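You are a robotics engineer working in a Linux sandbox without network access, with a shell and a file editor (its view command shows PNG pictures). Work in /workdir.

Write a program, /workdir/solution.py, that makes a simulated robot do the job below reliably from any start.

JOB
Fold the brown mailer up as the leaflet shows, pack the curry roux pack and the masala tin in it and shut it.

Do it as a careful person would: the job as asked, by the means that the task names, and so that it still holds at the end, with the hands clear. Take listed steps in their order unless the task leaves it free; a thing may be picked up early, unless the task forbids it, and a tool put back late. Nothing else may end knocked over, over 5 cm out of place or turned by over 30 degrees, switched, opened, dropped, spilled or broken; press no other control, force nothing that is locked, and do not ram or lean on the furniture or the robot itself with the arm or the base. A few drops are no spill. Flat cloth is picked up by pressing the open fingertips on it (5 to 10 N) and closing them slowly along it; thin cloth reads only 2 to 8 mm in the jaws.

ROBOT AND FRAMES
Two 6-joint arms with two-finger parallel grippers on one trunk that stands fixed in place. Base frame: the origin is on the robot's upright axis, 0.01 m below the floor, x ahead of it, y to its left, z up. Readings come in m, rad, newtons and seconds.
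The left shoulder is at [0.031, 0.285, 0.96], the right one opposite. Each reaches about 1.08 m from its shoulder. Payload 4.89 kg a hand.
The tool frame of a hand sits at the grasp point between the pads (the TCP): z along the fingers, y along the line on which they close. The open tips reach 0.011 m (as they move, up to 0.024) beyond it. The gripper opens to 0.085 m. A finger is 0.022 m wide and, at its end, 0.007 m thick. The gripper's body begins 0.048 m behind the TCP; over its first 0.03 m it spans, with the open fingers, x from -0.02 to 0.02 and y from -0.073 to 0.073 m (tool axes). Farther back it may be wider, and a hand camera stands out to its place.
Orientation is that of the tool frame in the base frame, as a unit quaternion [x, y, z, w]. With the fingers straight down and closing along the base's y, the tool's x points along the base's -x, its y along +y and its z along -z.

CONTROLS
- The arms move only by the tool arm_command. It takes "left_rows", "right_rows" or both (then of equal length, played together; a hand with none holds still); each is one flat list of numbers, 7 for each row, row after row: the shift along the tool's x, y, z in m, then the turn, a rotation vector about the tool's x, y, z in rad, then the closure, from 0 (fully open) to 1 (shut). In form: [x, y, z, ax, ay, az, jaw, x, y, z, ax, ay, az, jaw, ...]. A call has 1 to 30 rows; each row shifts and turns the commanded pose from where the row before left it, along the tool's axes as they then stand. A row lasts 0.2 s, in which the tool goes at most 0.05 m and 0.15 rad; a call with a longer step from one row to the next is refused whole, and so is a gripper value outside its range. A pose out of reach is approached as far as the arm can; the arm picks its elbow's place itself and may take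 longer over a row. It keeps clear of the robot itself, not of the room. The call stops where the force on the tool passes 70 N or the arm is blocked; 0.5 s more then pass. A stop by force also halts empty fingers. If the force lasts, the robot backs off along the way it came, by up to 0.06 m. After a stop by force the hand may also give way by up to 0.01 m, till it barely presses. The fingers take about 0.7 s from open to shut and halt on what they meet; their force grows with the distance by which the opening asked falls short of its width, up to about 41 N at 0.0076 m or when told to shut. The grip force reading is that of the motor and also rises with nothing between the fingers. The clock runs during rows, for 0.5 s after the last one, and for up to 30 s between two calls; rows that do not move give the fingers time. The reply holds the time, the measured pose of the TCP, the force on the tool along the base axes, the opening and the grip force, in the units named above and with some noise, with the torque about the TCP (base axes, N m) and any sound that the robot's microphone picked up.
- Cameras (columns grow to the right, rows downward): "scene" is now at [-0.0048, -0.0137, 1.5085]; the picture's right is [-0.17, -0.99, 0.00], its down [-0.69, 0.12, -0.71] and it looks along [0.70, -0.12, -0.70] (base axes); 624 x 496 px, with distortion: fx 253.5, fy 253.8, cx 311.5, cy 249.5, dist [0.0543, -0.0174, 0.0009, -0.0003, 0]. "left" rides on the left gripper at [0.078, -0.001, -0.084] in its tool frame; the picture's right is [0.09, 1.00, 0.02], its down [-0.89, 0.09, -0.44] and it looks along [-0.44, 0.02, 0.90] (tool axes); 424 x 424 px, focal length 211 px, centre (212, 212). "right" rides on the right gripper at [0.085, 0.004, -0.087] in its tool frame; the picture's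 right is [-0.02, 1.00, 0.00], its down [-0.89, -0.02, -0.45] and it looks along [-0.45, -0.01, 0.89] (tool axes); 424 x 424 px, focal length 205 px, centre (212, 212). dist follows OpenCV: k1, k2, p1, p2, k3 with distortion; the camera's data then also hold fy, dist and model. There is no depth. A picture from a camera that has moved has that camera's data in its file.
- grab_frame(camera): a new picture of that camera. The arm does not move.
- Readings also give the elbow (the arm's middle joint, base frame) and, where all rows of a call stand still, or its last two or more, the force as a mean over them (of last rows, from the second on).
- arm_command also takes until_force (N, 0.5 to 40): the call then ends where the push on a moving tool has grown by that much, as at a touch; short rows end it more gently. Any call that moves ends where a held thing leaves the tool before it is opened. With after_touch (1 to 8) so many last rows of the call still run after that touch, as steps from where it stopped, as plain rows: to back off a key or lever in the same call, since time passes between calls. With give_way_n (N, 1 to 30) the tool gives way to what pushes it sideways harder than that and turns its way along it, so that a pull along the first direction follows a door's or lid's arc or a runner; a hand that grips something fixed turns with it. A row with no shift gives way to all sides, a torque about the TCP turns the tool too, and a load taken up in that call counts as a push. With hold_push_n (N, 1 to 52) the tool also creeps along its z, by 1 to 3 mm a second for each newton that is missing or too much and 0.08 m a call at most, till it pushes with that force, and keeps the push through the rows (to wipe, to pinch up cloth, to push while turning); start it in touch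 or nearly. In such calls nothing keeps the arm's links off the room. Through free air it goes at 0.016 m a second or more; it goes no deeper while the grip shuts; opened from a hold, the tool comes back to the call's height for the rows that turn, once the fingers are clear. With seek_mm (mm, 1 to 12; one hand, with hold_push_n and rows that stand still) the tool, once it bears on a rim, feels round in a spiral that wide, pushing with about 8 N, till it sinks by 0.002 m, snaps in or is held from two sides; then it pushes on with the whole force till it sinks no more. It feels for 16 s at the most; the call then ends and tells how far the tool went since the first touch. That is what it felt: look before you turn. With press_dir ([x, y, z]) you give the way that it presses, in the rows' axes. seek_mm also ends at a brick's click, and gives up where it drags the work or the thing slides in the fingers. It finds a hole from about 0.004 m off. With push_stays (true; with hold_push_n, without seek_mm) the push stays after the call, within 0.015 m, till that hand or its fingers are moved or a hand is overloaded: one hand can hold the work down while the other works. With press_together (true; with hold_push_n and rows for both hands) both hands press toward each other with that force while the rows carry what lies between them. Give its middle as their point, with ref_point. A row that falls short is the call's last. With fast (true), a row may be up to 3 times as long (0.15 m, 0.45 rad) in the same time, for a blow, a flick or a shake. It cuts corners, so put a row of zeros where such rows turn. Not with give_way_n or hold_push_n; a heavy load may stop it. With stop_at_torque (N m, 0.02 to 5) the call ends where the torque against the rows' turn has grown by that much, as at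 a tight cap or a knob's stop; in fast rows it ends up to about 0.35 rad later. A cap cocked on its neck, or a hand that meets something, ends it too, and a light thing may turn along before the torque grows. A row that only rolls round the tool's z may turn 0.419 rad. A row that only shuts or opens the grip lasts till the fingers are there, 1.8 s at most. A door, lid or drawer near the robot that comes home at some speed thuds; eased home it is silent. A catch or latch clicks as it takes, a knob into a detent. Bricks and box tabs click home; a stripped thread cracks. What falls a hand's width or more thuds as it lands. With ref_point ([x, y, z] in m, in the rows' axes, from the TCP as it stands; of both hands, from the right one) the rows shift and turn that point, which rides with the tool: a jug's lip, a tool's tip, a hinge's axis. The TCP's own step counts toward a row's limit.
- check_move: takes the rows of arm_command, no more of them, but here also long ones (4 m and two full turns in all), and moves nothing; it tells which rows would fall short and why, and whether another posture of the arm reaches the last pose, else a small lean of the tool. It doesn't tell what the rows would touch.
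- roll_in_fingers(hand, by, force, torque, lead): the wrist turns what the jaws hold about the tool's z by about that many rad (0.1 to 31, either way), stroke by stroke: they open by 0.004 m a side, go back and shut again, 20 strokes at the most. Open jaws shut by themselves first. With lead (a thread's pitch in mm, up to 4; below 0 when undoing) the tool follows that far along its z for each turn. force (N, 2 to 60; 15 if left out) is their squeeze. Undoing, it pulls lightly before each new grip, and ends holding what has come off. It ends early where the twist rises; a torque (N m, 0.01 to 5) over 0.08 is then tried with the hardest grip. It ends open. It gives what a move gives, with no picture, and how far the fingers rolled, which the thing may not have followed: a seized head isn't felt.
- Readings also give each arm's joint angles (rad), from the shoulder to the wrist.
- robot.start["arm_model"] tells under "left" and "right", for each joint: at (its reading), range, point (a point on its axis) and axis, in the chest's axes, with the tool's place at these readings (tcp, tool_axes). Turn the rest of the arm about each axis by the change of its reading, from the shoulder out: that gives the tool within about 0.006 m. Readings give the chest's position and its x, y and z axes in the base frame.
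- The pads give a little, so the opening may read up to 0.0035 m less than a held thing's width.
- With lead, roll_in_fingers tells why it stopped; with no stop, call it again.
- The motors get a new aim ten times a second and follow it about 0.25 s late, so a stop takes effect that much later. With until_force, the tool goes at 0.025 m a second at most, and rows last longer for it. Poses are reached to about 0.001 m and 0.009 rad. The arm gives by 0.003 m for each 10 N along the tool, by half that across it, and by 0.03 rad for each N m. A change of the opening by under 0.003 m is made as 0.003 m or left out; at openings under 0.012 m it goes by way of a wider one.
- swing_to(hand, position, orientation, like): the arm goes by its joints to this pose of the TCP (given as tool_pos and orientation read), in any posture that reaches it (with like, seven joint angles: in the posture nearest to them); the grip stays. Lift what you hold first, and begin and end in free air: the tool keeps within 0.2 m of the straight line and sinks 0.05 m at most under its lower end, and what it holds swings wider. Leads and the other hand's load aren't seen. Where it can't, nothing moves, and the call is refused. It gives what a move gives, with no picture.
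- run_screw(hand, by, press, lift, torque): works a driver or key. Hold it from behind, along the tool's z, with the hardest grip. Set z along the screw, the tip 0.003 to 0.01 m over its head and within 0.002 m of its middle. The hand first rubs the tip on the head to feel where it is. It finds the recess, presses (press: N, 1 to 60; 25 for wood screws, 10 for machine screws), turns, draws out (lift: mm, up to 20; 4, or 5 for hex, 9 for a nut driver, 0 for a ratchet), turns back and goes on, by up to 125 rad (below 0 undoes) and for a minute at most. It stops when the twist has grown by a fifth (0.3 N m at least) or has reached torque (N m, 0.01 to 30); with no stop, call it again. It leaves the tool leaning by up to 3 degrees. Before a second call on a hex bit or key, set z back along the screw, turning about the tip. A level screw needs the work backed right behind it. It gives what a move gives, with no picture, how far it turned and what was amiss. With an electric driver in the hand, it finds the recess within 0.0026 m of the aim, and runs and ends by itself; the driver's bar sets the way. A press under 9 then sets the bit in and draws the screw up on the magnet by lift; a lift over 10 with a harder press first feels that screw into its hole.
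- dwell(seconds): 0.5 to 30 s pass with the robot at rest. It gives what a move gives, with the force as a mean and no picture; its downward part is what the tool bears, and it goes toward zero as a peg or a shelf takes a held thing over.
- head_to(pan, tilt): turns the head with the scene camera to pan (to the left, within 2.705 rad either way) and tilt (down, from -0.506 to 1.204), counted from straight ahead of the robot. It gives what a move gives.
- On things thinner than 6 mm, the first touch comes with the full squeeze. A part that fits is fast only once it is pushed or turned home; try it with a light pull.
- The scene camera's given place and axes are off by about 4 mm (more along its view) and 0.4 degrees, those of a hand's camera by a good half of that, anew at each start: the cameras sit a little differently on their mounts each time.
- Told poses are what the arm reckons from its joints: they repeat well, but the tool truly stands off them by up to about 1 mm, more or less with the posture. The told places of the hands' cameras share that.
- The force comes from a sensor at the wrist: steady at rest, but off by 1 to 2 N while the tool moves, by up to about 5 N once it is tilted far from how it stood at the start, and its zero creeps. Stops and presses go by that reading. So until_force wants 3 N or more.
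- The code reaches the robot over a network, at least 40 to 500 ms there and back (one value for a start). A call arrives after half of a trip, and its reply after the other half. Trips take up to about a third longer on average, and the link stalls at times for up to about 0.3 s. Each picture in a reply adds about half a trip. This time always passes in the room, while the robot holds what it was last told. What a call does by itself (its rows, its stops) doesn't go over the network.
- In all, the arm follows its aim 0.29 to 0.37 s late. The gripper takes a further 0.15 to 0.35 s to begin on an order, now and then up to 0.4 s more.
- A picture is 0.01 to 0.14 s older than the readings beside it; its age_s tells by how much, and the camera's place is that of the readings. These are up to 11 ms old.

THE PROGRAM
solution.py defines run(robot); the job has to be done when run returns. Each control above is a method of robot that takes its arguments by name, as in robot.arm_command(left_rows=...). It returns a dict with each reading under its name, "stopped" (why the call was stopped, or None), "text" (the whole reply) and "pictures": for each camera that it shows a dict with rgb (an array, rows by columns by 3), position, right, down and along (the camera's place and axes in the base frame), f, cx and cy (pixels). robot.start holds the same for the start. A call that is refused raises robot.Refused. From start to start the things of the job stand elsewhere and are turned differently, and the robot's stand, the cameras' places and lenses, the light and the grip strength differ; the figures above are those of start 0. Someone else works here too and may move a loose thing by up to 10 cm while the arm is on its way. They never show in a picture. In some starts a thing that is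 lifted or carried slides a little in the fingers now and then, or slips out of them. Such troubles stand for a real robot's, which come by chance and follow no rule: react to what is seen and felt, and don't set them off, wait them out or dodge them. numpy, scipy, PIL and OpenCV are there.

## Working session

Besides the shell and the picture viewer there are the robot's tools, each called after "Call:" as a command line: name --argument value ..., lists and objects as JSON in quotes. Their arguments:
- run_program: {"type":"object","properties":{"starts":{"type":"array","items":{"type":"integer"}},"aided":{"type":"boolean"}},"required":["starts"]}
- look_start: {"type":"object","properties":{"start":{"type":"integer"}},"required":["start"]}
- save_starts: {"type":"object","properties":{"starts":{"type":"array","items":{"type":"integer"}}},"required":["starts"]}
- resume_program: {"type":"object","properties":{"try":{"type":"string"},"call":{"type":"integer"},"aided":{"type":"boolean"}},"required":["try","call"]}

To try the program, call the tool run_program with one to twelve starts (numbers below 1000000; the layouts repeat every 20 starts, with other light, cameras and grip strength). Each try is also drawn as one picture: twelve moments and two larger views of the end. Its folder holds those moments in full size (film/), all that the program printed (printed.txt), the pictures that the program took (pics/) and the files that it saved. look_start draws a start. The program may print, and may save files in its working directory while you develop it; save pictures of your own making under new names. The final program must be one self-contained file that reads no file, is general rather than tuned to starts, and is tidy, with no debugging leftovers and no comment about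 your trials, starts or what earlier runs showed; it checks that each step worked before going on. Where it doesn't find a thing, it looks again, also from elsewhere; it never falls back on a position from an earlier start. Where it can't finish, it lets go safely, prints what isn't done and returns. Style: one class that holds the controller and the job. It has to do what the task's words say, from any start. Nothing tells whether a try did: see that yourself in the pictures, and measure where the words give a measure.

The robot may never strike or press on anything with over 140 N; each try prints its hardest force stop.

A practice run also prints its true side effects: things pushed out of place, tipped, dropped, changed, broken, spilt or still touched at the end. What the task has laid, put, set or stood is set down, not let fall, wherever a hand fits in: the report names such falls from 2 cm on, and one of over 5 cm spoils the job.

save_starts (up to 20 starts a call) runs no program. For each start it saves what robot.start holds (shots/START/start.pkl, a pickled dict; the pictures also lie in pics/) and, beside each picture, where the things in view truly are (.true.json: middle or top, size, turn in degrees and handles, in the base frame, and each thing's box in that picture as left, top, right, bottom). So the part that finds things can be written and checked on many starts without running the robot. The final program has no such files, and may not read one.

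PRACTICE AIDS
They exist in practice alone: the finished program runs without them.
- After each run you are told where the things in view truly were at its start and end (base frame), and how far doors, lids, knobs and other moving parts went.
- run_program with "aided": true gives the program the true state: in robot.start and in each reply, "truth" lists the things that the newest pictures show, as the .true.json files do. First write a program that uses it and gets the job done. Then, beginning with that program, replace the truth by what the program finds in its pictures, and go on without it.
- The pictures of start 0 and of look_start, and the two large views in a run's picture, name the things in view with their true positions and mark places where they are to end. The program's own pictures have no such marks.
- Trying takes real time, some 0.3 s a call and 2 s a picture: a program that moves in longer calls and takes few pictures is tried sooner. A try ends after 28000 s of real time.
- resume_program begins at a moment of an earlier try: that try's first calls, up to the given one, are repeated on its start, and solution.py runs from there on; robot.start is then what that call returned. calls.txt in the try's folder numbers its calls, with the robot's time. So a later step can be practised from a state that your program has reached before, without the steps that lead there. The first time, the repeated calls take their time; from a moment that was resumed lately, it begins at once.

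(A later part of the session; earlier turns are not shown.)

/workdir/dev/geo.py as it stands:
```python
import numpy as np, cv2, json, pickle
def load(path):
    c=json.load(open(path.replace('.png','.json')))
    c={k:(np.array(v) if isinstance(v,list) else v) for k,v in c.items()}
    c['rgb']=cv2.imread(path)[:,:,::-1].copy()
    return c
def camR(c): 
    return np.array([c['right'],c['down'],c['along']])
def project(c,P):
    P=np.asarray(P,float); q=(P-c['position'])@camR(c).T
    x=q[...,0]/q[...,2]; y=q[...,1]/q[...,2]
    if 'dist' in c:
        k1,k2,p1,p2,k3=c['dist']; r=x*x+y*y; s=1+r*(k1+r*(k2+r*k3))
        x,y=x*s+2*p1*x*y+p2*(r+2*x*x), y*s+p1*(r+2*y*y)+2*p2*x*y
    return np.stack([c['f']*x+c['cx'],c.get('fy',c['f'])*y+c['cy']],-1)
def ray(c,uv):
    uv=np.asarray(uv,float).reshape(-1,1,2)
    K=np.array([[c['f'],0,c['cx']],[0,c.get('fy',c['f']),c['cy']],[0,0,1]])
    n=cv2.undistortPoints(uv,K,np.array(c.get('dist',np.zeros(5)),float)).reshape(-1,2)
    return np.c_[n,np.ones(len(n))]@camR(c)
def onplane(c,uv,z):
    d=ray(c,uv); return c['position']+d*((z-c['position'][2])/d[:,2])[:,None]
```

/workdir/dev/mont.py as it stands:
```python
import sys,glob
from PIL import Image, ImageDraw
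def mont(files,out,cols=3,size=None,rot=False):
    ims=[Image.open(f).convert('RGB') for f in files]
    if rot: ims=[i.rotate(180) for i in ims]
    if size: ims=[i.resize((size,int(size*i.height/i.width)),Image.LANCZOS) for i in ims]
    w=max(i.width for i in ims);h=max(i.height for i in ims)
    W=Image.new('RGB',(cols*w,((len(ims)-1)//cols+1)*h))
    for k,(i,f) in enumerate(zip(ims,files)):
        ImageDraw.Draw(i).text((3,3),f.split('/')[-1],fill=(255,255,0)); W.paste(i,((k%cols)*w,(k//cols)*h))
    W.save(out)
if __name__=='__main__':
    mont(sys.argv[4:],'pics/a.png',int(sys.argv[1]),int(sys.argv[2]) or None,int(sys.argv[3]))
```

View /workdir/pics/a.png

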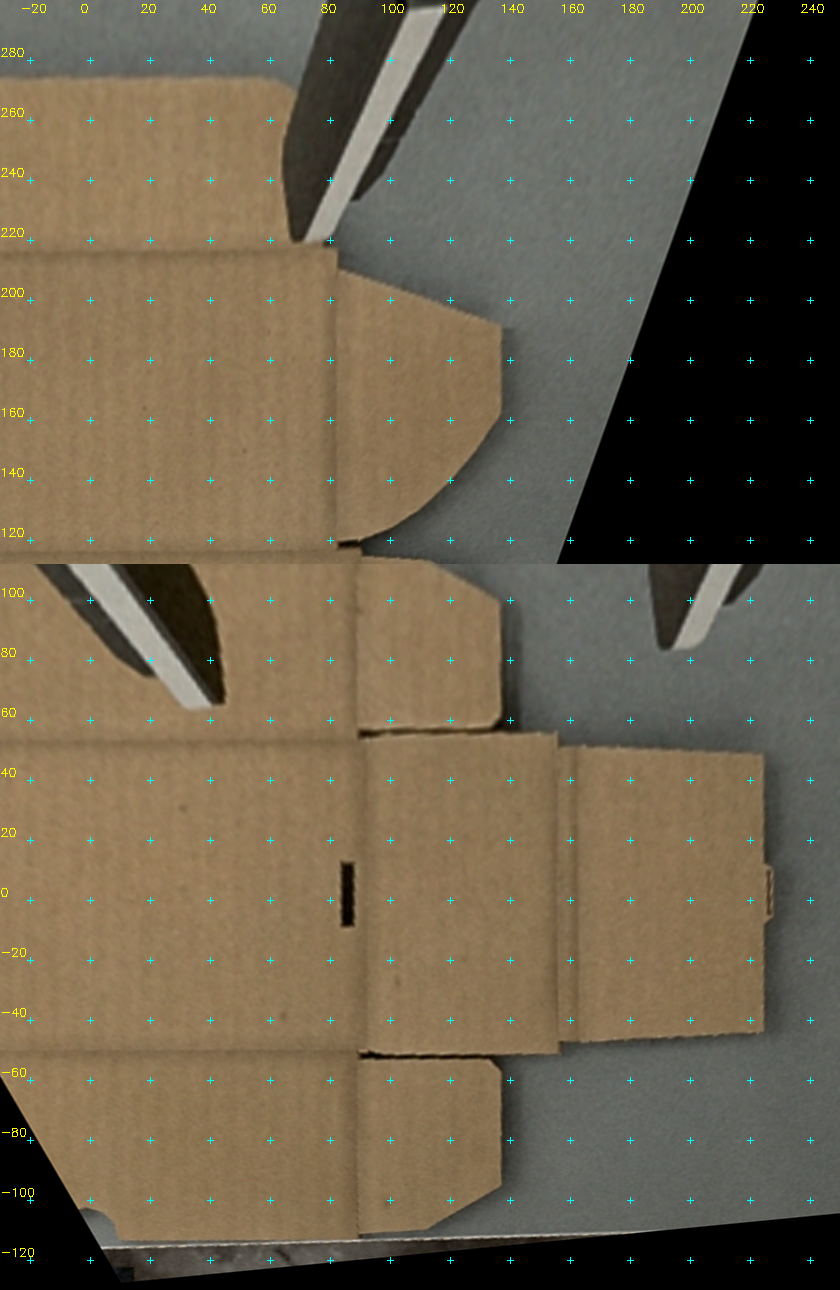

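```bash
cd /workdir
cat > dev/base1.py <<'EOF'
import numpy as np, cv2
from scipy.spatial.transform import Rotation as Rot
np.set_printoptions(precision=1, suppress=True, linewidth=200)
HANDS=('left','right')
def unit(v):
    v=np.asarray(v,float); return v/np.linalg.norm(v)
def rot(axis,deg): return Rot.from_rotvec(unit(axis)*np.radians(deg)).as_matrix()
U,V,W=np.eye(3)
def tool(cam,lean_to=0,lean=0):
    """fingers down, camera side at azimuth cam (deg), then the wrist leaned toward azimuth lean_to"""
    x=rot(W,cam)@U; R=np.c_[x,np.cross(-W,x),-W]
    return rot(rot(W,lean_to)@V,lean)@R
def sin(d): return np.sin(np.radians(d))
def cos(d): return np.cos(np.radians(d))
SHORT={'front wall':'F','back wall':'B','left front ear':'lfe','right front ear':'rfe','left back ear':'lbe','right back ear':'rbe','left outer wall':'LO','left wall top':'LT','left inner wall':'LI','right outer wall':'RO','right wall top':'RT','right inner wall':'RI','lid':'lid','left lid wing':'lw','right lid wing':'rw','tuck flap':'tuck'}
class B:
    def __init__(s,robot):
        s.r=robot; s.last=robot.start
        if 'left_tool_pos' not in s.last: s.last=robot.dwell(seconds=0.5)
        s.O=np.zeros(3); s.A=np.eye(3)
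        s.gap={h:min(85,s.last[h+'_opening']*1000) for h in HANDS}
        s.aim={}
        for h in HANDS: s.sync(h)
        s.f=open('log.txt','w')
    def log(s,*a): print(*a,file=s.f,flush=True)
    def sync(s,h):
        s.aim[h]=(np.array(s.last[h+'_tool_pos'])*1000,Rot.from_quat(s.last[h+'_orientation']).as_matrix())
    def at(s,h): return (np.array(s.last[h+'_tool_pos'])*1000-s.O)@s.A
    def cmd(s,h): return (s.aim[h][0]-s.O)@s.A, s.A.T@s.aim[h][1]
    def force(s,h): return np.array(s.last[h+'_contact_force'])@s.A
    def move(s,left=None,right=None,step=40,turn=8,**kw):
        paths={h:(p if isinstance(p,list) else [p]) for h,p in(('left',left),('right',right)) if p is not None}
        cur={h:(*s.cmd(h),s.gap[h]) for h in paths}; rows={h:[] for h in paths}; seq={h:[] for h in paths}
        for k in range(max(map(len,paths.values()))):
            nxt={}; n=1
            for h,path in paths.items():
                w=list(path[min(k,len(path)-1)])+[None,None]
                nxt[h]=tuple(c if x is None else np.asarray(x,float) for x,c in zip(w,cur[h]))
                n=max(n,np.ceil(np.linalg.norm(nxt[h][0]-cur[h][0])/step-1e-6),np.ceil(np.degrees(Rot.from_matrix(cur[h][1].T@nxt[h][1]).magnitude())/turn-1e-6))
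            n=int(n)
            for h in paths:
                (p0,R0,g0),(p1,R1,g1)=cur[h],nxt[h]; rv=Rot.from_matrix(R0.T@R1).as_rotvec()
                for i in range(n):
                    Ri=R0@Rot.from_rotvec(rv*i/n).as_matrix(); g=g0+(g1-g0)*(i+1)/n
                    rows[h].append([*(Ri.T@(p1-p0)/n/1000),*(rv/n),float(np.clip(1-g/85,0,1))])
                    seq[h].append((p0+(p1-p0)*(i+1)/n,R0@Rot.from_rotvec(rv*(i+1)/n).as_matrix(),g))
            cur=nxt
        N=len(rows[h])
        for i in range(0,N,30):
            s.last=s.r.arm_command(**{h+'_rows':[float(x) for r in rows[h][i:i+30] for x in r] for h in paths},**kw)
            for h in paths:
                p,R,g=seq[h][min(i+30,N)-1]; s.aim[h]=(s.O+s.A@p,s.A@R); s.gap[h]=g
                if s.last['stopped'] or 'hold_push_n' in kw or 'give_way_n' in kw: s.sync(h)
            if s.last['stopped']:
                s.log('  stopped:',s.last['stopped']); return False
        return True
    def go(s,h,*w,**kw): return s.move(**{h:w},**kw)
    def show(s,tag,*hs):
        s.log(tag,'t',s.last['t'],*[f"{h[0]} at {s.at(h)} err {s.at(h)-s.cmd(h)[0]} F {s.force(h)} gap {s.last[h+'_opening']*1000:.1f}" for h in hs or HANDS])
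    def truth(s,*cams,tag=''):
        T={}
        for c in cams or('scene',):
            for t in s.r.grab_frame(camera=c)['truth']: T[t['name'].replace('brown mailer ','')]=t
        m=T.get('brown mailer')
        s.log(tag,'TRUE',*([(np.array(m['centre'])*1000-s.O)@s.A,'yaw',round(m['yaw']-np.degrees(np.arctan2(s.A[1,0],s.A[0,0])),1),'tilt',m['tilt']] if m else []),' '.join(f"{v}={T[k]['now']:.0f}" for k,v in SHORT.items() if k in T))
        return T
    def true_frame(s,T):
        P={'brown mailer':(0,0),'front wall':(0,-51.6),'back wall':(0,51.6),'left outer wall':(-93.2,0),'right outer wall':(93.2,0)}
        for n,sg in(('left',-1),('right',1)):
            if n+' outer wall' in T and abs(T[n+' outer wall']['now'])<2: P[n+' wall top']=(156.2*sg,0); P[n+' inner wall']=(163*sg,0)
        a=np.array([complex(*P[k]) for k in P if k in T]); b=np.array([complex(*T[k].get('pivot',T[k]['centre'])[:2])*1000 for k in P if k in T])
        z=np.sum((b-b.mean())*np.conj(a-a.mean())); z/=abs(z); c=b.mean()-z*a.mean()
        s.O=np.array([c.real,c.imag,s.O[2] or T['brown mailer']['foot_top_z'][0]*1000]); s.A=rot(W,np.degrees(np.angle(z)))
        s.log('frame',s.O,np.degrees(np.angle(z)))
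EOF
cat dev/base1.py > solution.py; cat >> solution.py <<'EOF'
def run(robot):
    b=B(robot); b.true_frame(b.truth())
    RL=tool(180,180,30); RR=tool(0,-90,5)
    b.move(left=([-60,0,100],RL,0),right=([60,-114-4+30,100],RR,60))
    b.move(left=([-60,0,45],),right=([60,-114-4+30,45],)); b.show('above')
    b.go('left',[-60,0,10],step=2,until_force=4); b.show('touch'); b.log(b.last['text'])
    p=b.at('left')
    b.go('left',p-W*3,step=1); b.show('press3')
    b.move(left=[(None,)]*3); b.show('still')
    b.move(left=[(None,)]*3); b.show('still')
    b.go('right',[60,-114-4+30,10],step=2,until_force=4); b.show('touch')
    p=b.at('right')
    for i in range(4):
        b.move(right=[(p+W*0.5*(i+1),)]*3); b.show('up','right')
        if b.force('right')[2]<1: break
    p=b.cmd('right')[0]
    b.truth('right')
    b.go('right',p+V*8,step=1,until_force=3); b.show('edge')
    p=b.at('right')
    for a0 in range(0,75,15):
        b.move(right=[(p+V*(62.5-(62.5-a/40)*cos(a))+W*(62.5-a/40)*sin(a),) for a in np.linspace(a0,a0+15,6)[1:]]); b.show(a0+15)
        b.truth('right')
    b.go('right',b.cmd('right')[0]+W*30-V*30); b.truth('right')
    robot.dwell(seconds=5); b.truth('right')
    robot.dwell(seconds=20); b.truth('right','left','scene')
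EOF
```

```text
(no output)
```

Call:
run_program --starts '[7]' --aided true

```text
start 7: the program ran to its end; ended at 58 s after 29 calls; force stops 0; side effects: order box is still touched; picture: runs/003_start7/film.png
truly, at the start (base frame, m): brown mailer middle [0.753, 0.076, 0.742], turned -86.0 degrees; curry roux pack middle [0.983, 0.39, 0.75], turned 91.0 degrees; brown mailer inside top [0.757, 0.077, 0.744], turned -86.0 degrees; masala tin middle [0.907, -0.109, 0.749], turned -24.0 degrees; brown mailer right inner wall middle [0.767, -0.117, 0.742], turned to -0.0 degrees (shut 90.0, open 0.0); brown mailer right wall top middle [0.764, -0.083, 0.742], turned to -0.0 degrees (shut 90.0, open 0.0); brown mailer left inner wall middle [0.738, 0.27, 0.742], turned to -0.0 degrees (shut 90.0, open 0.0); brown mailer right front ear middle [0.679, -0.042, 0.742], turned to -0.0 degrees (shut 90.0, open 0.0); brown mailer right outer wall middle [0.762, -0.048, 0.742], turned to -0.0 degrees (shut 90.0, open 0.0); brown mailer left wall top middle [0.741, 0.236, 0.742], turned to -0.0 degrees (shut 90.0, open 0.0); brown mailer left front ear middle [0.663, 0.183, 0.742], turned to -0.0 degrees (shut 90.0, open 0.0); brown mailer left outer wall middle [0.744, 0.201, 0.742], turned to -0.0 degrees (shut 90.0, open 0.0); brown mailer right back ear middle [0.842, -0.03, 0.742], turned to 0.0 degrees (shut 90.0, open 0.0); brown mailer left back ear middle [0.826, 0.195, 0.742], turned to 0.0 degrees (shut 90.0, open 0.0); brown mailer front wall middle [0.67, 0.07, 0.742], turned to 0.0 degrees (shut 90.0, open 0.0); brown mailer right lid wing middle [0.924, -0.016, 0.742], turned to 0.0 degrees (shut 90.0, open 0.0)
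truly, at the end (base frame, m): brown mailer middle [0.756, 0.077, 0.742], turned -85.0 degrees; brown mailer inside top [0.76, 0.077, 0.744], turned -85.0 degrees; masala tin middle [0.907, -0.109, 0.749], turned -24.0 degrees; brown mailer left outer wall middle [0.745, 0.202, 0.742], turned to 0.0 degrees (shut 90.0, open 0.0); brown mailer left front ear middle [0.665, 0.182, 0.742], turned to 0.0 degrees (shut 90.0, open 0.0); brown mailer left back ear middle [0.827, 0.196, 0.742], turned to 0.0 degrees (shut 90.0, open 0.0); brown mailer left wall top middle [0.742, 0.236, 0.742], turned to -0.0 degrees (shut 90.0, open 0.0); brown mailer front wall middle [0.674, 0.07, 0.742], turned to 0.2 degrees (shut 90.0, open 0.0); brown mailer back wall middle [0.839, 0.085, 0.742], turned to -0.0 degrees (shut 90.0, open 0.0); brown mailer right front ear middle [0.685, -0.042, 0.742], turned to 0.0 degrees (shut 90.0, open 0.0); brown mailer left inner wall middle [0.739, 0.27, 0.742], turned to -0.0 degrees (shut 90.0, open 0.0); brown mailer right outer wall middle [0.767, -0.047, 0.742], turned to -0.0 degrees (shut 90.0, open 0.0); brown mailer right wall top middle [0.771, -0.082, 0.742], turned to -0.0 degrees (shut 90.0, open 0.0); brown mailer left lid wing middle [0.911, 0.196, 0.742], turned to 0.0 degrees (shut 90.0, open 0.0); brown mailer lid middle [0.92, 0.092, 0.742], turned to 0.0 degrees (shut 90.0, open 0.0); brown mailer right inner wall middle [0.774, -0.116, 0.742], turned to 0.0 degrees (shut 90.0, open 0.0)
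truly, parts that move: brown mailer right inner wall turns from 90 (shut) to 0 (open) degrees: -0 at the start, -0 to -0 on the way, 0 at the end; brown mailer right wall top turns from 90 (shut) to 0 (open) degrees: -0 at the start, -0 to -0 on the way, -0 at the end; brown mailer left inner wall turns from 90 (shut) to 0 (open) degrees: -0 at the start, -0 to -0 on the way, -0 at the end; brown mailer right front ear turns from 90 (shut) to 0 (open) degrees: -0 at the start, -0 to -0 on the way, 0 at the end; brown mailer right outer wall turns from 90 (shut) to 0 (open) degrees: -0 at the start, -0 to -0 on the way, -0 at the end; brown mailer left wall top turns from 90 (shut) to 0 (open) degrees: -0 at the start, -0 to -0 on the way, -0 at the end; brown mailer left front ear turns from 90 (shut) to 0 (open) degrees: -0 at the start, -0 to -0 on the way, 0 at the end; brown mailer left outer wall turns from 90 (shut) to 0 (open) degrees: -0 at the start, -0 to -0 on the way, 0 at the end
```

```bash
cd /workdir; D=$(ls -d runs/* | tail -1); ls $D $D/pics | tr '\n' ' '; grep -vE "^(left_|right_|chest|head)" $D/log.txt; python3 dev/mont.py 4 0 1 $(ls $D/pics/*.png | tail -11 | sed -n '1,4p;7p;9,11p')
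```

```text
runs/003_start7: calls.txt film film.png log.txt pics printed.txt solution.py  runs/003_start7/pics: 000_left.json 000_left.png 000_right.json 000_right.png 000_scene.json 000_scene.png 001_scene.json 001_scene.png 012_right.json 012_right.png 016_right.json 016_right.png 018_right.json 018_right.png 020_right.json 020_right.png 023_right.json 023_right.png 025_right.json 025_right.png 027_right.json 027_right.png 030_right.json 030_right.png 033_right.json 033_right.png 034_left.json 034_left.png 035_scene.json 035_scene.png  TRUE [753.  76. 742.] yaw -86.0 tilt 0 F=0 lfe=-0 rfe=-0 lbe=0 rbe=0 LO=-0 LT=-0 LI=-0 RO=-0 RT=-0 RI=-0 rw=0
frame [752.6  76.5 741. ] -85.89417923108891
above t 4.6 l at [-60.2  -0.   45.3] err [-0.2 -0.   0.3] F [ 0.7 -0.2  0.1] gap 0.0 r at [ 59.4 -87.9  45.8] err [-0.6  0.1  0.8] F [ 0.3 -0.1  0.5] gap 60.5
  stopped: stopped in row 11 (left hand): the force on the tool changed by as much as was asked; the commanded pose now lies on the row's line, as far along as the tool got
touch t 7.3 l at [-60.3  -0.   28.9] err [0. 0. 0.] F [0.9 0.  0.6] gap 0.0 r at [ 59.5 -87.9  45.7] err [-0.5  0.1  0.7] F [ 0.4 -0.1  0.7] gap 60.5
t: 7.3
left joints allow a turn about the tool's z of: [1.571, -4.363]
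stopped in row 11 (left hand): the force on the tool changed by as much as was asked; the commanded pose now lies on the row's line, as far along as the tool got
press3 t 8.7 l at [-60.3  -0.   28.7] err [ 0.  -0.   2.8] F [ 1.  -1.8  6.3] gap 0.0 r at [ 59.5 -88.   45.8] err [-0.5 -0.   0.8] F [ 0.5 -0.   0.5] gap 60.5
still t 10.1 l at [-60.3  -0.   28.7] err [ 0.  -0.   2.8] F [ 0.9 -1.4  6.4] gap 0.0 r at [ 59.5 -88.   45.8] err [-0.5 -0.   0.8] F [ 0.2 -0.2  0.3] gap 60.5
still t 11.5 l at [-60.3  -0.   28.7] err [ 0.  -0.   2.8] F [ 0.6 -1.1  6.5] gap 0.0 r at [ 59.5 -88.   45.8] err [-0.5 -0.   0.8] F [ 0.2 -0.2  0.4] gap 60.5
  stopped: stopped in row 16 (right hand): the force on the tool changed by as much as was asked; the commanded pose now lies on the row's line, as far along as the tool got
touch t 15.3 l at [-60.4  -0.   28.9] err [-0.1  0.   3. ] F [0.9 0.2 1. ] gap 0.0 r at [ 59.5 -88.2  21.9] err [0. 0. 0.] F [0.5 0.4 0.9] gap 60.5
up t 16.7 r at [ 59.5 -88.2  21.9] err [-0.   0.  -0.5] F [ 0.6 -0.   0.8] gap 60.5
 TRUE [0.5 0.4 1. ] yaw -0.1 tilt 0 F=0 B=-0 lfe=0 rfe=0 lbe=0 LO=0 LT=-0 LI=-0 RO=0 RT=-0 RI=-0 lw=0
edge t 19.3 l at [-60.4  -0.   28.9] err [-0.1  0.   3. ] F [ 0.7 -0.1  0.7] gap 0.0 r at [ 59.5 -81.   21.8] err [ 0.  -0.8 -0.6] F [ 0.7 -1.2 -0.1] gap 60.5
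15 t 21.1 l at [-60.4  -0.1  28.9] err [-0.1 -0.1  3. ] F [ 0.8 -0.2  0.7] gap 0.0 r at [ 59.7 -78.6  37.4] err [ 0.2 -0.1 -0.5] F [ 0.5 -0.4 -0.2] gap 60.5
 TRUE [-0.3  3.5  1. ] yaw 0.9 tilt 0 F=0 B=-0 lfe=0 rfe=0 lbe=0 LO=0 LT=-0 LI=-0 RO=0 RT=-0 RI=-0 lw=0
30 t 23.1 l at [-60.4  -0.   28.9] err [-0.1  0.   3. ] F [ 0.8 -0.1  1. ] gap 0.0 r at [ 60.  -72.4  52.3] err [ 0.5 -0.4 -0.4] F [ 0.3 -0.4  0.3] gap 60.5
 TRUE [-0.3  3.5  1. ] yaw 0.9 tilt 0 F=0 B=-0 lfe=0 rfe=0 lbe=0 LO=0 LT=-0 LI=-0 RO=0 RT=-0 RI=-0 lw=0
45 t 25.1 l at [-60.4  -0.   28.9] err [-0.1  0.   3. ] F [ 0.6 -0.1  0.8] gap 0.0 r at [ 59.3 -62.1  64.8] err [-0.2 -0.1 -0.4] F [ 0.1 -0.4 -0.1] gap 60.5
 TRUE [-0.3  3.5  1. ] yaw 0.9 tilt 0 F=0 B=-0 lfe=0 rfe=0 lbe=0 rbe=0 LO=0 LT=-0 LI=-0 RO=0 RT=-0 RI=-0
60 t 27.1 l at [-60.4  -0.   28.9] err [-0.1  0.   3. ] F [ 0.9 -0.1  1. ] gap 0.0 r at [ 59.4 -49.   74. ] err [-0.1 -0.  -0.6] F [ 0.1 -0.3  0.1] gap 60.5
 TRUE [-0.3  3.5  1. ] yaw 0.9 tilt 0 F=0 B=-0 lfe=0 rfe=0 lbe=0 rbe=0 LO=0 LT=-0 LI=-0 RO=0 RT=-0 RI=-0
75 t 29.2 l at [-60.3  -0.   28.9] err [ 0. -0.  3.] F [ 0.5 -0.6  0.9] gap 0.0 r at [ 59.1 -34.6  80.1] err [-0.4 -0.4 -0.3] F [ 0.3 -0.6  0.1] gap 60.5
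 TRUE [-0.3  3.5  1. ] yaw 0.9 tilt 0 F=0 B=-0 lfe=0 rfe=0 lbe=0 rbe=0 LO=0 LT=-0 LI=-0 RO=0 RT=-0 RI=-0
 TRUE [-0.3  3.5  1. ] yaw 0.9 tilt 0 F=0 B=-0 lfe=0 rfe=0 lbe=0 LO=0 LT=-0 LI=-0 RO=0 RT=-0 lid=0 lw=0
 TRUE [-0.3  3.5  1. ] yaw 0.9 tilt 0 F=0 B=-0 lfe=0 rfe=0 lbe=0 LO=0 LT=-0 LI=-0 RO=0 RT=-0 lid=0 lw=0
 TRUE [-0.3  3.5  1. ] yaw 0.9 tilt 0 F=0 B=-0 lfe=0 rfe=0 lbe=0 LO=0 LT=-0 LI=-0 RO=-0 RT=-0 RI=0 lid=0 lw=0
```

View /workdir/pics/a.png

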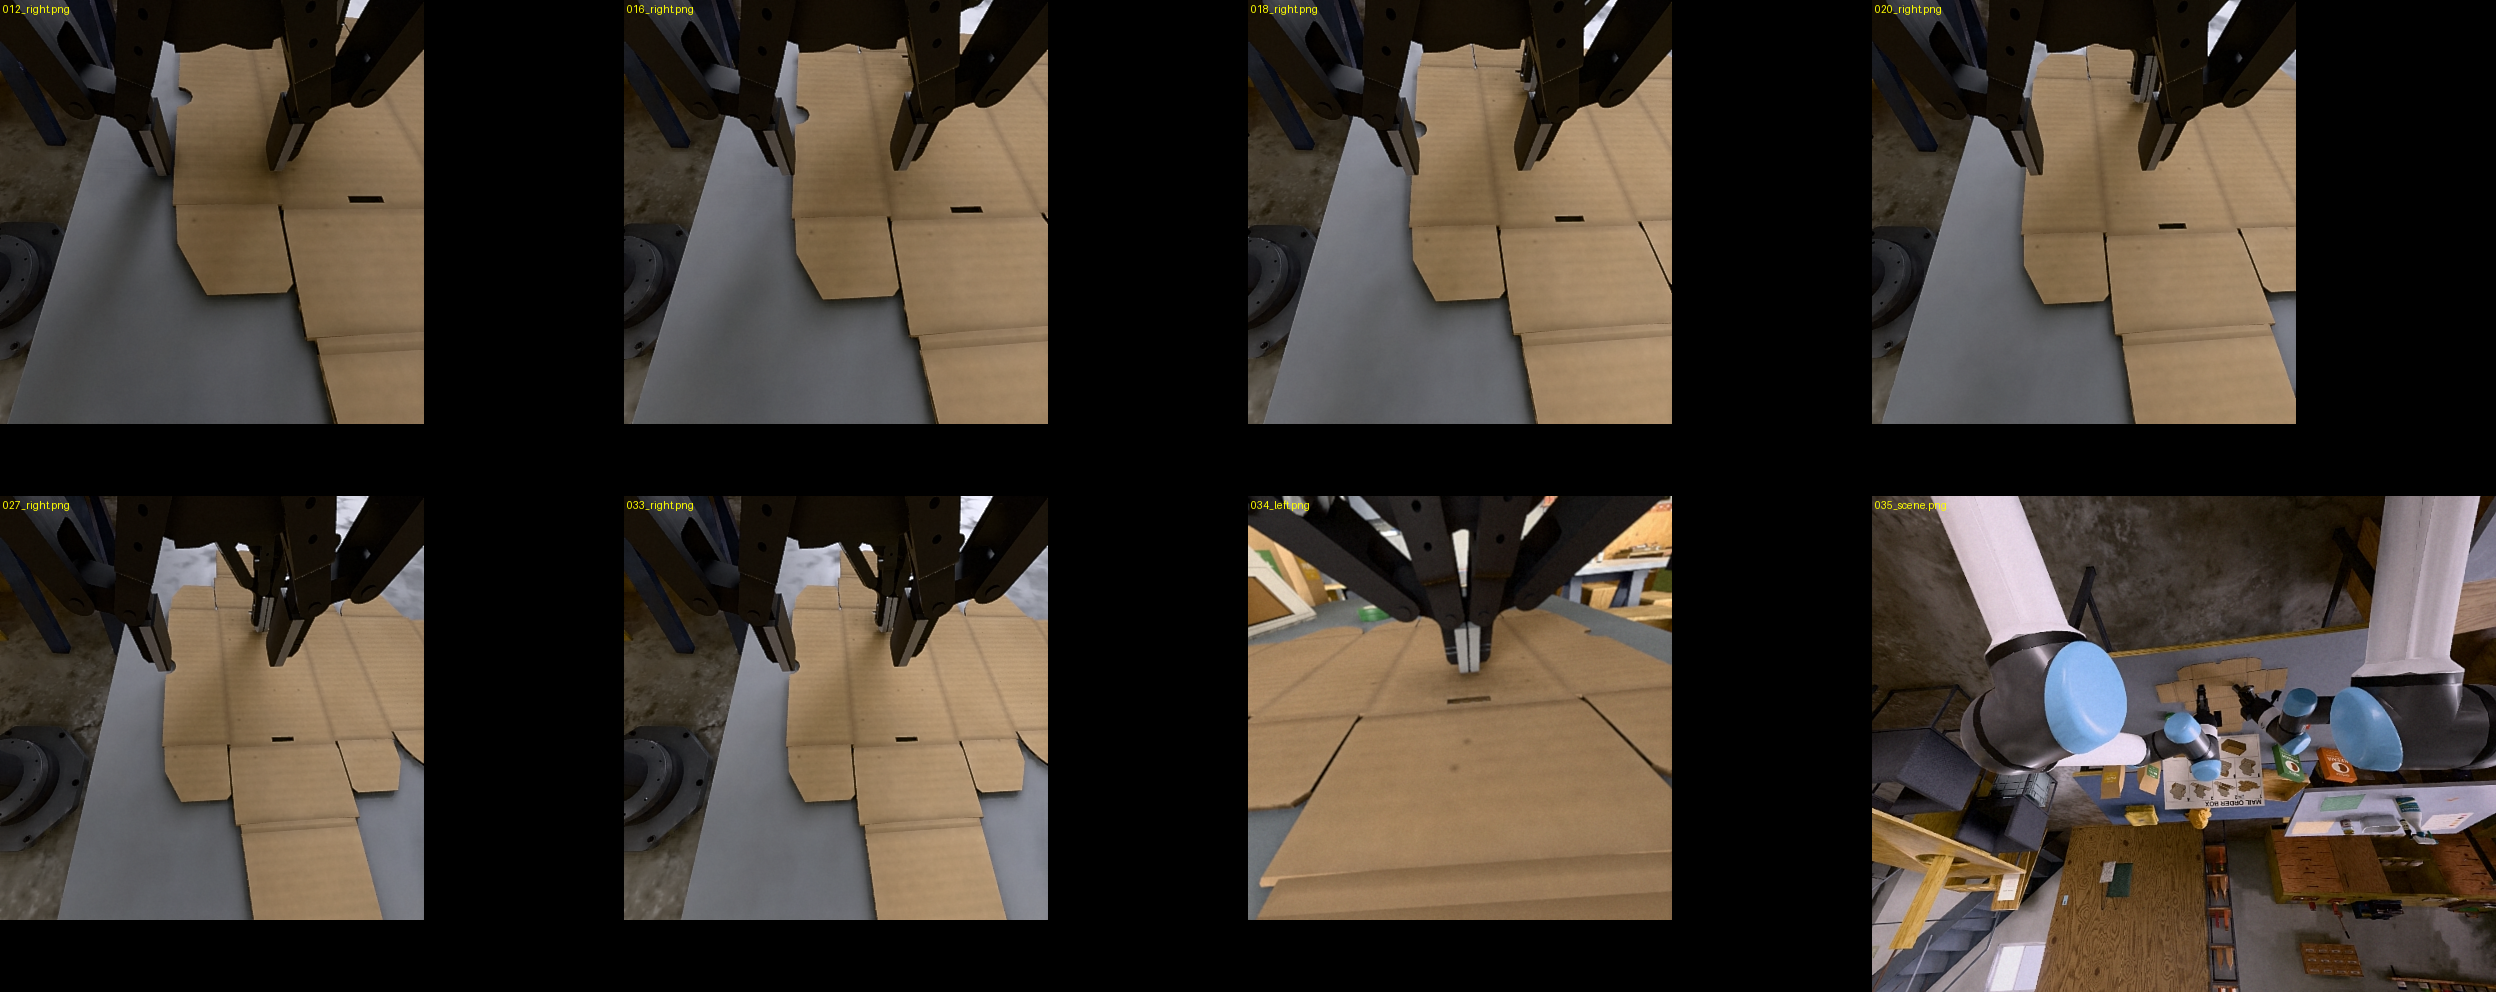

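```bash
cd /workdir; cat > dev/v.sh <<'EOF'
#!/bin/bash
# v.sh [cols size] picture numbers... (of the last run)
D=${RUN:-$(ls -d /workdir/runs/* | tail -1)}
python3 - "$D" "$@" <<'PY'
import sys,glob
from PIL import Image, ImageDraw
D=sys.argv[1]; cols=int(sys.argv[2]); size=int(sys.argv[3])
fs=sorted(f for f in glob.glob(D+'/pics/*.png') if '/000_' not in f)
sel=[]
for a in sys.argv[4:]:
    if ':' in a: sel+=eval(f'fs[{a}]')
    elif '_' in a: sel+=[f for f in fs if '/'+a in f]
    else: sel.append(fs[int(a)])
W=Image.new('RGB',(cols*size,((len(sel)-1)//cols+1)*size))
for k,f in enumerate(sel):
    i=Image.open(f).convert('RGB')
    i=i.crop((190,140,410,360)) if 'scene' in f else i.rotate(180)
    i=i.resize((size,size),Image.LANCZOS); ImageDraw.Draw(i).text((3,3),f.split('/')[-1],fill=(255,255,0)); W.paste(i,((k%cols)*size,(k//cols)*size))
W.save('/workdir/pics/a.png')
PY
EOF
chmod +x dev/v.sh
cat dev/base1.py > solution.py; cat >> solution.py <<'EOF'
def run(robot):
    b=B(robot); b.true_frame(b.truth())
    RL=tool(180,180,30); RR=tool(0,-90,2)
    b.move(left=([-30,0,100],RL,0),right=([50,-114-4+30,100],RR,60))
    b.move(left=([-30,0,31],),right=([50,-114-4+30,28],)); b.show('above')
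    b.move(left=[(None,)]*10,hold_push_n=20,push_stays=True); b.show('press'); b.log(b.last['text'][-200:])
    b.go('right',[50,-114-4+30,10],step=1,until_force=3); b.show('touch')
    p=b.cmd('right')[0]
    b.go('right',p+V*8,step=1,until_force=4); b.show('edge')
    p=b.at('right')
    b.go('right',p+V*1); b.show('edge'); 
    for a0 in range(0,75,15):
        b.move(right=[(p+V*(62.5-(61.5-a/40)*cos(a))+W*(61.5-a/40)*sin(a),) for a in np.linspace(a0,a0+15,6)[1:]]); b.show(a0+15)
        b.truth('right')
    b.go('right',b.cmd('right')[0]+W*30-V*30); b.truth('right')
    robot.dwell(seconds=5); b.truth('right')
    robot.dwell(seconds=20); b.truth('right','left','scene')
EOF
```

```text
(no output)
```

Call:
run_program --starts '[7]' --aided true

```text
start 7: the program ran to its end; ended at 54 s after 25 calls; force stops 0; side effects: order box is still touched; picture: runs/004_start7/film.png
truly, at the start (base frame, m): brown mailer middle [0.753, 0.076, 0.742], turned -86.0 degrees; curry roux pack middle [0.983, 0.39, 0.75], turned 91.0 degrees; brown mailer inside top [0.757, 0.077, 0.744], turned -86.0 degrees; masala tin middle [0.907, -0.109, 0.749], turned -24.0 degrees; brown mailer right inner wall middle [0.767, -0.117, 0.742], turned to -0.0 degrees (shut 90.0, open 0.0); brown mailer right wall top middle [0.764, -0.083, 0.742], turned to -0.0 degrees (shut 90.0, open 0.0); brown mailer left inner wall middle [0.738, 0.27, 0.742], turned to -0.0 degrees (shut 90.0, open 0.0); brown mailer right front ear middle [0.679, -0.042, 0.742], turned to -0.0 degrees (shut 90.0, open 0.0); brown mailer right outer wall middle [0.762, -0.048, 0.742], turned to -0.0 degrees (shut 90.0, open 0.0); brown mailer left wall top middle [0.741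, 0.236, 0.742], turned to -0.0 degrees (shut 90.0, open 0.0); brown mailer left front ear middle [0.663, 0.183, 0.742], turned to -0.0 degrees (shut 90.0, open 0.0); brown mailer left outer wall middle [0.744, 0.201, 0.742], turned to -0.0 degrees (shut 90.0, open 0.0); brown mailer right back ear middle [0.842, -0.03, 0.742], turned to 0.0 degrees (shut 90.0, open 0.0); brown mailer left back ear middle [0.826, 0.195, 0.742], turned to 0.0 degrees (shut 90.0, open 0.0); brown mailer front wall middle [0.67, 0.07, 0.742], turned to 0.0 degrees (shut 90.0, open 0.0); brown mailer right lid wing middle [0.924, -0.016, 0.742], turned to 0.0 degrees (shut 90.0, open 0.0)
truly, at the end (base frame, m): brown mailer middle [0.755, 0.073, 0.742], turned -86.0 degrees; curry roux pack middle [0.983, 0.39, 0.75], turned 91.0 degrees; brown mailer inside top [0.759, 0.073, 0.744], turned -86.0 degrees; masala tin middle [0.907, -0.109, 0.749], turned -24.0 degrees; brown mailer front wall middle [0.672, 0.067, 0.742], turned to 0.0 degrees (shut 90.0, open 0.0); brown mailer back wall middle [0.837, 0.079, 0.742], turned to 0.0 degrees (shut 90.0, open 0.0); brown mailer left outer wall middle [0.745, 0.198, 0.742], turned to 0.0 degrees (shut 90.0, open 0.0); brown mailer left back ear middle [0.828, 0.191, 0.742], turned to 0.0 degrees (shut 90.0, open 0.0); brown mailer left front ear middle [0.665, 0.179, 0.742], turned to 0.0 degrees (shut 90.0, open 0.0); brown mailer right front ear middle [0.682, -0.045, 0.742], turned to 0.0 degrees (shut 90.0, open 0.0); brown mailer left wall top middle [0.743, 0.232, 0.742], turned to -0.0 degrees (shut 90.0, open 0.0); brown mailer right outer wall middle [0.764, -0.052, 0.742], turned to 0.0 degrees (shut 90.0, open 0.0); brown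 mailer right back ear middle [0.844, -0.033, 0.742], turned to 0.0 degrees (shut 90.0, open 0.0); brown mailer left inner wall middle [0.74, 0.266, 0.742], turned to -0.0 degrees (shut 90.0, open 0.0); brown mailer lid middle [0.919, 0.085, 0.742], turned to -0.0 degrees (shut 90.0, open 0.0); brown mailer right wall top middle [0.766, -0.086, 0.742], turned to 0.0 degrees (shut 90.0, open 0.0)
truly, parts that move: brown mailer right inner wall turns from 90 (shut) to 0 (open) degrees: -0 at the start, -0 to -0 on the way, -0 at the end; brown mailer right wall top turns from 90 (shut) to 0 (open) degrees: -0 at the start, -0 to -0 on the way, 0 at the end; brown mailer left inner wall turns from 90 (shut) to 0 (open) degrees: -0 at the start, -0 to -0 on the way, -0 at the end; brown mailer right front ear turns from 90 (shut) to 0 (open) degrees: -0 at the start, -0 to -0 on the way, 0 at the end; brown mailer right outer wall turns from 90 (shut) to 0 (open) degrees: -0 at the start, -0 to -0 on the way, 0 at the end; brown mailer left wall top turns from 90 (shut) to 0 (open) degrees: -0 at the start, -0 to -0 on the way, -0 at the end; brown mailer left front ear turns from 90 (shut) to 0 (open) degrees: -0 at the start, -0 to -0 on the way, 0 at the end; brown mailer left outer wall turns from 90 (shut) to 0 (open) degrees: -0 at the start, -0 to -0 on the way, 0 at the end
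```

```bash
cd /workdir; D=$(ls -d runs/* | tail -1); cat $D/log.txt; dev/v.sh 4 350 1:7 -2 -1
```

```text
 TRUE [753.  76. 742.] yaw -86.0 tilt 0 F=0 lfe=-0 rfe=-0 lbe=0 rbe=0 LO=-0 LT=-0 LI=-0 RO=-0 RT=-0 RI=-0 rw=0
frame [752.6  76.5 741. ] -85.89417923108891
above t 4.7 l at [-29.9   0.2  31.3] err [0.1 0.2 0.3] F [ 0.7 -0.1 -0.1] gap 0.0 r at [ 49.3 -88.1  28.3] err [-0.7 -0.1  0.3] F [ 0.3 -0.3  0.4] gap 60.0
press t 7.5 l at [-25.6   1.2  28.4] err [0. 0. 0.] F [-6.2 -1.2 18.7] gap 0.0 r at [ 49.6 -88.4  28.5] err [-0.4 -0.4  0.5] F [ 0.3 -0.6  0.4] gap 60.0
llow a turn about the tool's z of: [1.571, -4.363]
chest position: [-0.0005, 0.0001, 0.96]
chest axes: [[1.0, 0.0, 0.0005], [0.0, 1.0, -0.0001], [-0.0005, 0.0001, 1.0]]
head pan, tilt: [-0.084, 0.621]
  stopped: stopped in row 12 (right hand): the force on the tool changed by as much as was asked; the commanded pose now lies on the row's line, as far along as the tool got
touch t 10.6 l at [-25.6   1.2  28.4] err [0. 0. 0.] F [-6.4 -0.7 18.7] gap 0.0 r at [ 49.4 -87.8  20.7] err [0. 0. 0.] F [ 0.1 -0.4  0.7] gap 60.0
  stopped: stopped in row 8 (right hand): the force on the tool changed by as much as was asked; the commanded pose now lies on the row's line, as far along as the tool got
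edge t 12.9 l at [-25.5   1.2  28.4] err [ 0.1 -0.   0. ] F [-5.8 -0.8 18. ] gap 0.0 r at [ 49.7 -82.2  21.9] err [0. 0. 0.] F [ 0.1 -0.8  4.3] gap 60.8
edge t 13.9 l at [-25.5   1.2  28.4] err [ 0.1 -0.   0. ] F [-6.3 -1.  18.3] gap 0.0 r at [ 49.8 -81.5  22.3] err [ 0.1 -0.3  0.4] F [-0.3 -0.9  4.7] gap 60.5
15 t 16.6 l at [-25.5   1.2  28.4] err [ 0.1 -0.   0. ] F [-5.8 -1.4 18.6] gap 0.0 r at [ 49.5 -79.4  36.4] err [-0.2 -0.6 -1.3] F [-0.2 -0.2  0.1] gap 60.0
 TRUE [2.6 1.3 1. ] yaw -0.1 tilt 0 F=0 B=0 lfe=0 rfe=0 lbe=0 rbe=0 LO=0 LT=-0 LI=-0 RO=0 RT=0 lid=-0
30 t 18.6 l at [-25.4   1.2  28.4] err [ 0.2 -0.   0. ] F [-6.  -1.4 18.7] gap 0.0 r at [ 49.7 -72.7  50.1] err [-0.  -0.4 -2.2] F [ 0.1 -0.4 -0.2] gap 60.0
 TRUE [2.6 1.3 1. ] yaw -0.1 tilt 0 F=0 B=0 lfe=0 rfe=0 lbe=0 rbe=0 LO=0 LT=-0 LI=-0 RO=0 RT=0 lid=-0
45 t 20.6 l at [-25.4   1.2  28.4] err [ 0.2 -0.   0. ] F [-6.  -1.1 18.7] gap 0.0 r at [ 49.8 -63.   62.3] err [ 0.1 -0.6 -2.3] F [ 0.3 -0.4  0.4] gap 60.0
 TRUE [3.6 1.2 1. ] yaw -0.1 tilt 0 F=0 B=0 lfe=0 rfe=0 lbe=0 rbe=0 LO=0 LT=-0 LI=-0 RO=0 RT=0 lid=-0
60 t 22.6 l at [-25.4   1.2  28.4] err [ 0.2 -0.   0. ] F [-5.6 -0.9 17.7] gap 0.0 r at [ 49.8 -50.2  71.8] err [ 0.1 -0.4 -2.1] F [ 0.3 -0.1  0. ] gap 60.0
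 TRUE [3.6 1.2 1. ] yaw -0.1 tilt 0 F=0 B=0 lfe=0 rfe=0 lbe=0 rbe=0 LO=0 LT=-0 LI=-0 RO=0 RT=0 lid=-0
75 t 24.6 l at [-25.4   1.2  28.4] err [ 0.2 -0.   0. ] F [-5.7 -1.  18.4] gap 0.0 r at [ 49.8 -36.   77.2] err [ 0.1 -0.9 -2.3] F [ 0.1 -0.3  0.2] gap 60.0
 TRUE [3.6 1.2 1. ] yaw -0.1 tilt 0 F=0 B=0 lfe=0 rfe=0 lbe=0 rbe=0 LO=0 LT=-0 LI=-0 RO=0 RT=0 lid=-0
 TRUE [3.6 1.2 1. ] yaw -0.1 tilt 0 F=0 B=0 lfe=0 rfe=0 lbe=0 rbe=0 LO=0 LT=-0 LI=-0 RO=0 RT=0 lid=-0
 TRUE [3.6 1.2 1. ] yaw -0.1 tilt 0 F=0 B=0 lfe=0 rfe=0 lbe=0 rbe=0 LO=0 LT=-0 LI=-0 RO=0 RT=0 lid=-0
 TRUE [3.6 2.2 1. ] yaw -0.1 tilt 0 F=0 B=0 lfe=0 rfe=0 lbe=0 rbe=0 LO=0 LT=-0 LI=-0 RO=0 RT=0 lid=-0
```

View /workdir/pics/a.png

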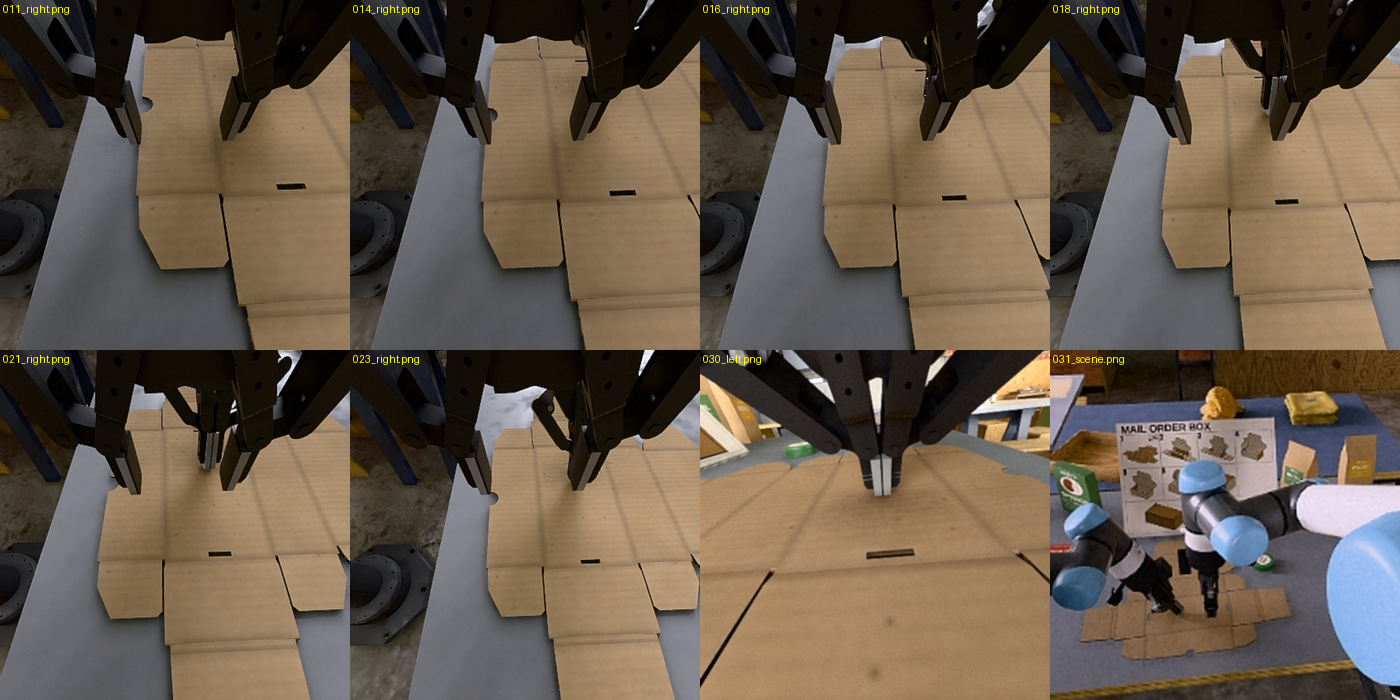

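```bash
cd /workdir; cat dev/base1.py > solution.py; cat >> solution.py <<'EOF'
def run(robot):
    b=B(robot); b.true_frame(b.truth())
    RL=tool(180,180,30)
    b.move(left=([-30,0,100],RL,0),right=([50,-114-4+30,100],tool(0),60))
    b.move(left=([-30,0,31],))
    b.move(left=[(None,)]*10,hold_push_n=25,push_stays=True,press_dir=list(RL.T@-W)); b.show('press','left')
    for name,RR,gap,tip in (('t6',tool(0,-90,6),60,[0,30,18.7]),('t25',tool(0,-90,25),60,[0,30,18.7]),('side',tool(-90,90,0),0,[-11,0,23.6]),('side10',tool(-90,90,10),0,[-11,0,23.6]),('back',tool(0,90,10),0,[0,-7,23.6])):
        b.log(name)
        off=RR@np.array(tip,float)
        b.go('right',np.array([50,-119,30])-off,RR,gap)
        b.go('right',np.array([50,-119,6])-off,RR,gap)
        b.go('right',np.array([50,-119,-4])-off,step=1,until_force=3); b.log('touch',b.at('right')+off,b.force('right'))
        p=b.cmd('right')[0]
        for i in range(3,11):
            b.move(right=[(p+V*i,)]*3); b.log(i,b.at('right')+off,b.force('right'),b.last['right_opening'],b.force('left'))
            if b.force('right')[1]<-6: break
        p=b.cmd('right')[0]
        for a0 in (0,3,6,9):
            b.move(right=[(p+V*(62.5-62.5*cos(a))+W*62.5*sin(a),) for a in np.linspace(a0,a0+3,4)[1:]]); b.log('up',b.at('right')+off,b.force('right'))
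        b.true_frame(b.truth('right','left'))
        b.go('right',b.cmd('right')[0]-V*15)
EOF
```

```text
(no output)
```

Call:
run_program --starts '[7]' --aided true

```text
start 7: the program ran to its end; ended at 112 s after 84 calls; force stops 0; side effects: order box is still touched; picture: runs/005_start7/film.png
truly, at the start (base frame, m): brown mailer middle [0.753, 0.076, 0.742], turned -86.0 degrees; curry roux pack middle [0.983, 0.39, 0.75], turned 91.0 degrees; brown mailer inside top [0.757, 0.077, 0.744], turned -86.0 degrees; masala tin middle [0.907, -0.109, 0.749], turned -24.0 degrees; brown mailer right inner wall middle [0.767, -0.117, 0.742], turned to -0.0 degrees (shut 90.0, open 0.0); brown mailer right wall top middle [0.764, -0.083, 0.742], turned to -0.0 degrees (shut 90.0, open 0.0); brown mailer left inner wall middle [0.738, 0.27, 0.742], turned to -0.0 degrees (shut 90.0, open 0.0); brown mailer right front ear middle [0.679, -0.042, 0.742], turned to -0.0 degrees (shut 90.0, open 0.0); brown mailer right outer wall middle [0.762, -0.048, 0.742], turned to -0.0 degrees (shut 90.0, open 0.0); brown mailer left wall top middle [0.741, 0.236, 0.742], turned to -0.0 degrees (shut 90.0, open 0.0); brown mailer left front ear middle [0.663, 0.183, 0.742], turned to -0.0 degrees (shut 90.0, open 0.0); brown mailer left outer wall middle [0.744, 0.201, 0.742], turned to -0.0 degrees (shut 90.0, open 0.0); brown mailer right back ear middle [0.842, -0.03, 0.742], turned to 0.0 degrees (shut 90.0, open 0.0); brown mailer left back ear middle [0.826, 0.195, 0.742], turned to 0.0 degrees (shut 90.0, open 0.0); brown mailer front wall middle [0.67, 0.07, 0.742], turned to 0.0 degrees (shut 90.0, open 0.0); brown mailer right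 lid wing middle [0.924, -0.016, 0.742], turned to 0.0 degrees (shut 90.0, open 0.0)
truly, at the end (base frame, m): brown mailer middle [0.756, 0.077, 0.742], turned -85.0 degrees; curry roux pack middle [0.983, 0.39, 0.75], turned 91.0 degrees; brown mailer inside top [0.76, 0.077, 0.744], turned -85.0 degrees; masala tin middle [0.907, -0.109, 0.749], turned -24.0 degrees; brown mailer front wall middle [0.674, 0.069, 0.742], turned to 0.0 degrees (shut 90.0, open 0.0); brown mailer right front ear middle [0.685, -0.043, 0.742], turned to 0.0 degrees (shut 90.0, open 0.0); brown mailer back wall middle [0.839, 0.084, 0.742], turned to 0.0 degrees (shut 90.0, open 0.0); brown mailer left outer wall middle [0.745, 0.201, 0.742], turned to 0.0 degrees (shut 90.0, open 0.0); brown mailer left back ear middle [0.827, 0.196, 0.742], turned to 0.0 degrees (shut 90.0, open 0.0); brown mailer left front ear middle [0.665, 0.182, 0.742], turned to 0.0 degrees (shut 90.0, open 0.0); brown mailer left wall top middle [0.741, 0.236, 0.742], turned to -0.0 degrees (shut 90.0, open 0.0); brown mailer right outer wall middle [0.767, -0.048, 0.742], turned to 0.0 degrees (shut 90.0, open 0.0); brown mailer left inner wall middle [0.738, 0.27, 0.742], turned to -0.0 degrees (shut 90.0, open 0.0); brown mailer right back ear middle [0.847, -0.028, 0.742], turned to 0.0 degrees (shut 90.0, open 0.0); brown mailer lid middle [0.92, 0.092, 0.742], turned to -0.0 degrees (shut 90.0, open 0.0); brown mailer right inner wall middle [0.774, -0.116, 0.742], turned to -0.0 degrees (shut 90.0, open 0.0)
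truly, parts that move: brown mailer right inner wall turns from 90 (shut) to 0 (open) degrees: -0 at the start, -0 to -0 on the way, -0 at the end; brown mailer right wall top turns from 90 (shut) to 0 (open) degrees: -0 at the start, -0 to -0 on the way, -0 at the end; brown mailer left inner wall turns from 90 (shut) to 0 (open) degrees: -0 at the start, -0 to -0 on the way, -0 at the end; brown mailer right front ear turns from 90 (shut) to 0 (open) degrees: -0 at the start, -0 to -0 on the way, 0 at the end; brown mailer right outer wall turns from 90 (shut) to 0 (open) degrees: -0 at the start, -0 to -0 on the way, 0 at the end; brown mailer left wall top turns from 90 (shut) to 0 (open) degrees: -0 at the start, -0 to -0 on the way, -0 at the end; brown mailer left front ear turns from 90 (shut) to 0 (open) degrees: -0 at the start, -0 to -0 on the way, 0 at the end; brown mailer left outer wall turns from 90 (shut) to 0 (open) degrees: -0 at the start, -0 to -0 on the way, 0 at the end
```

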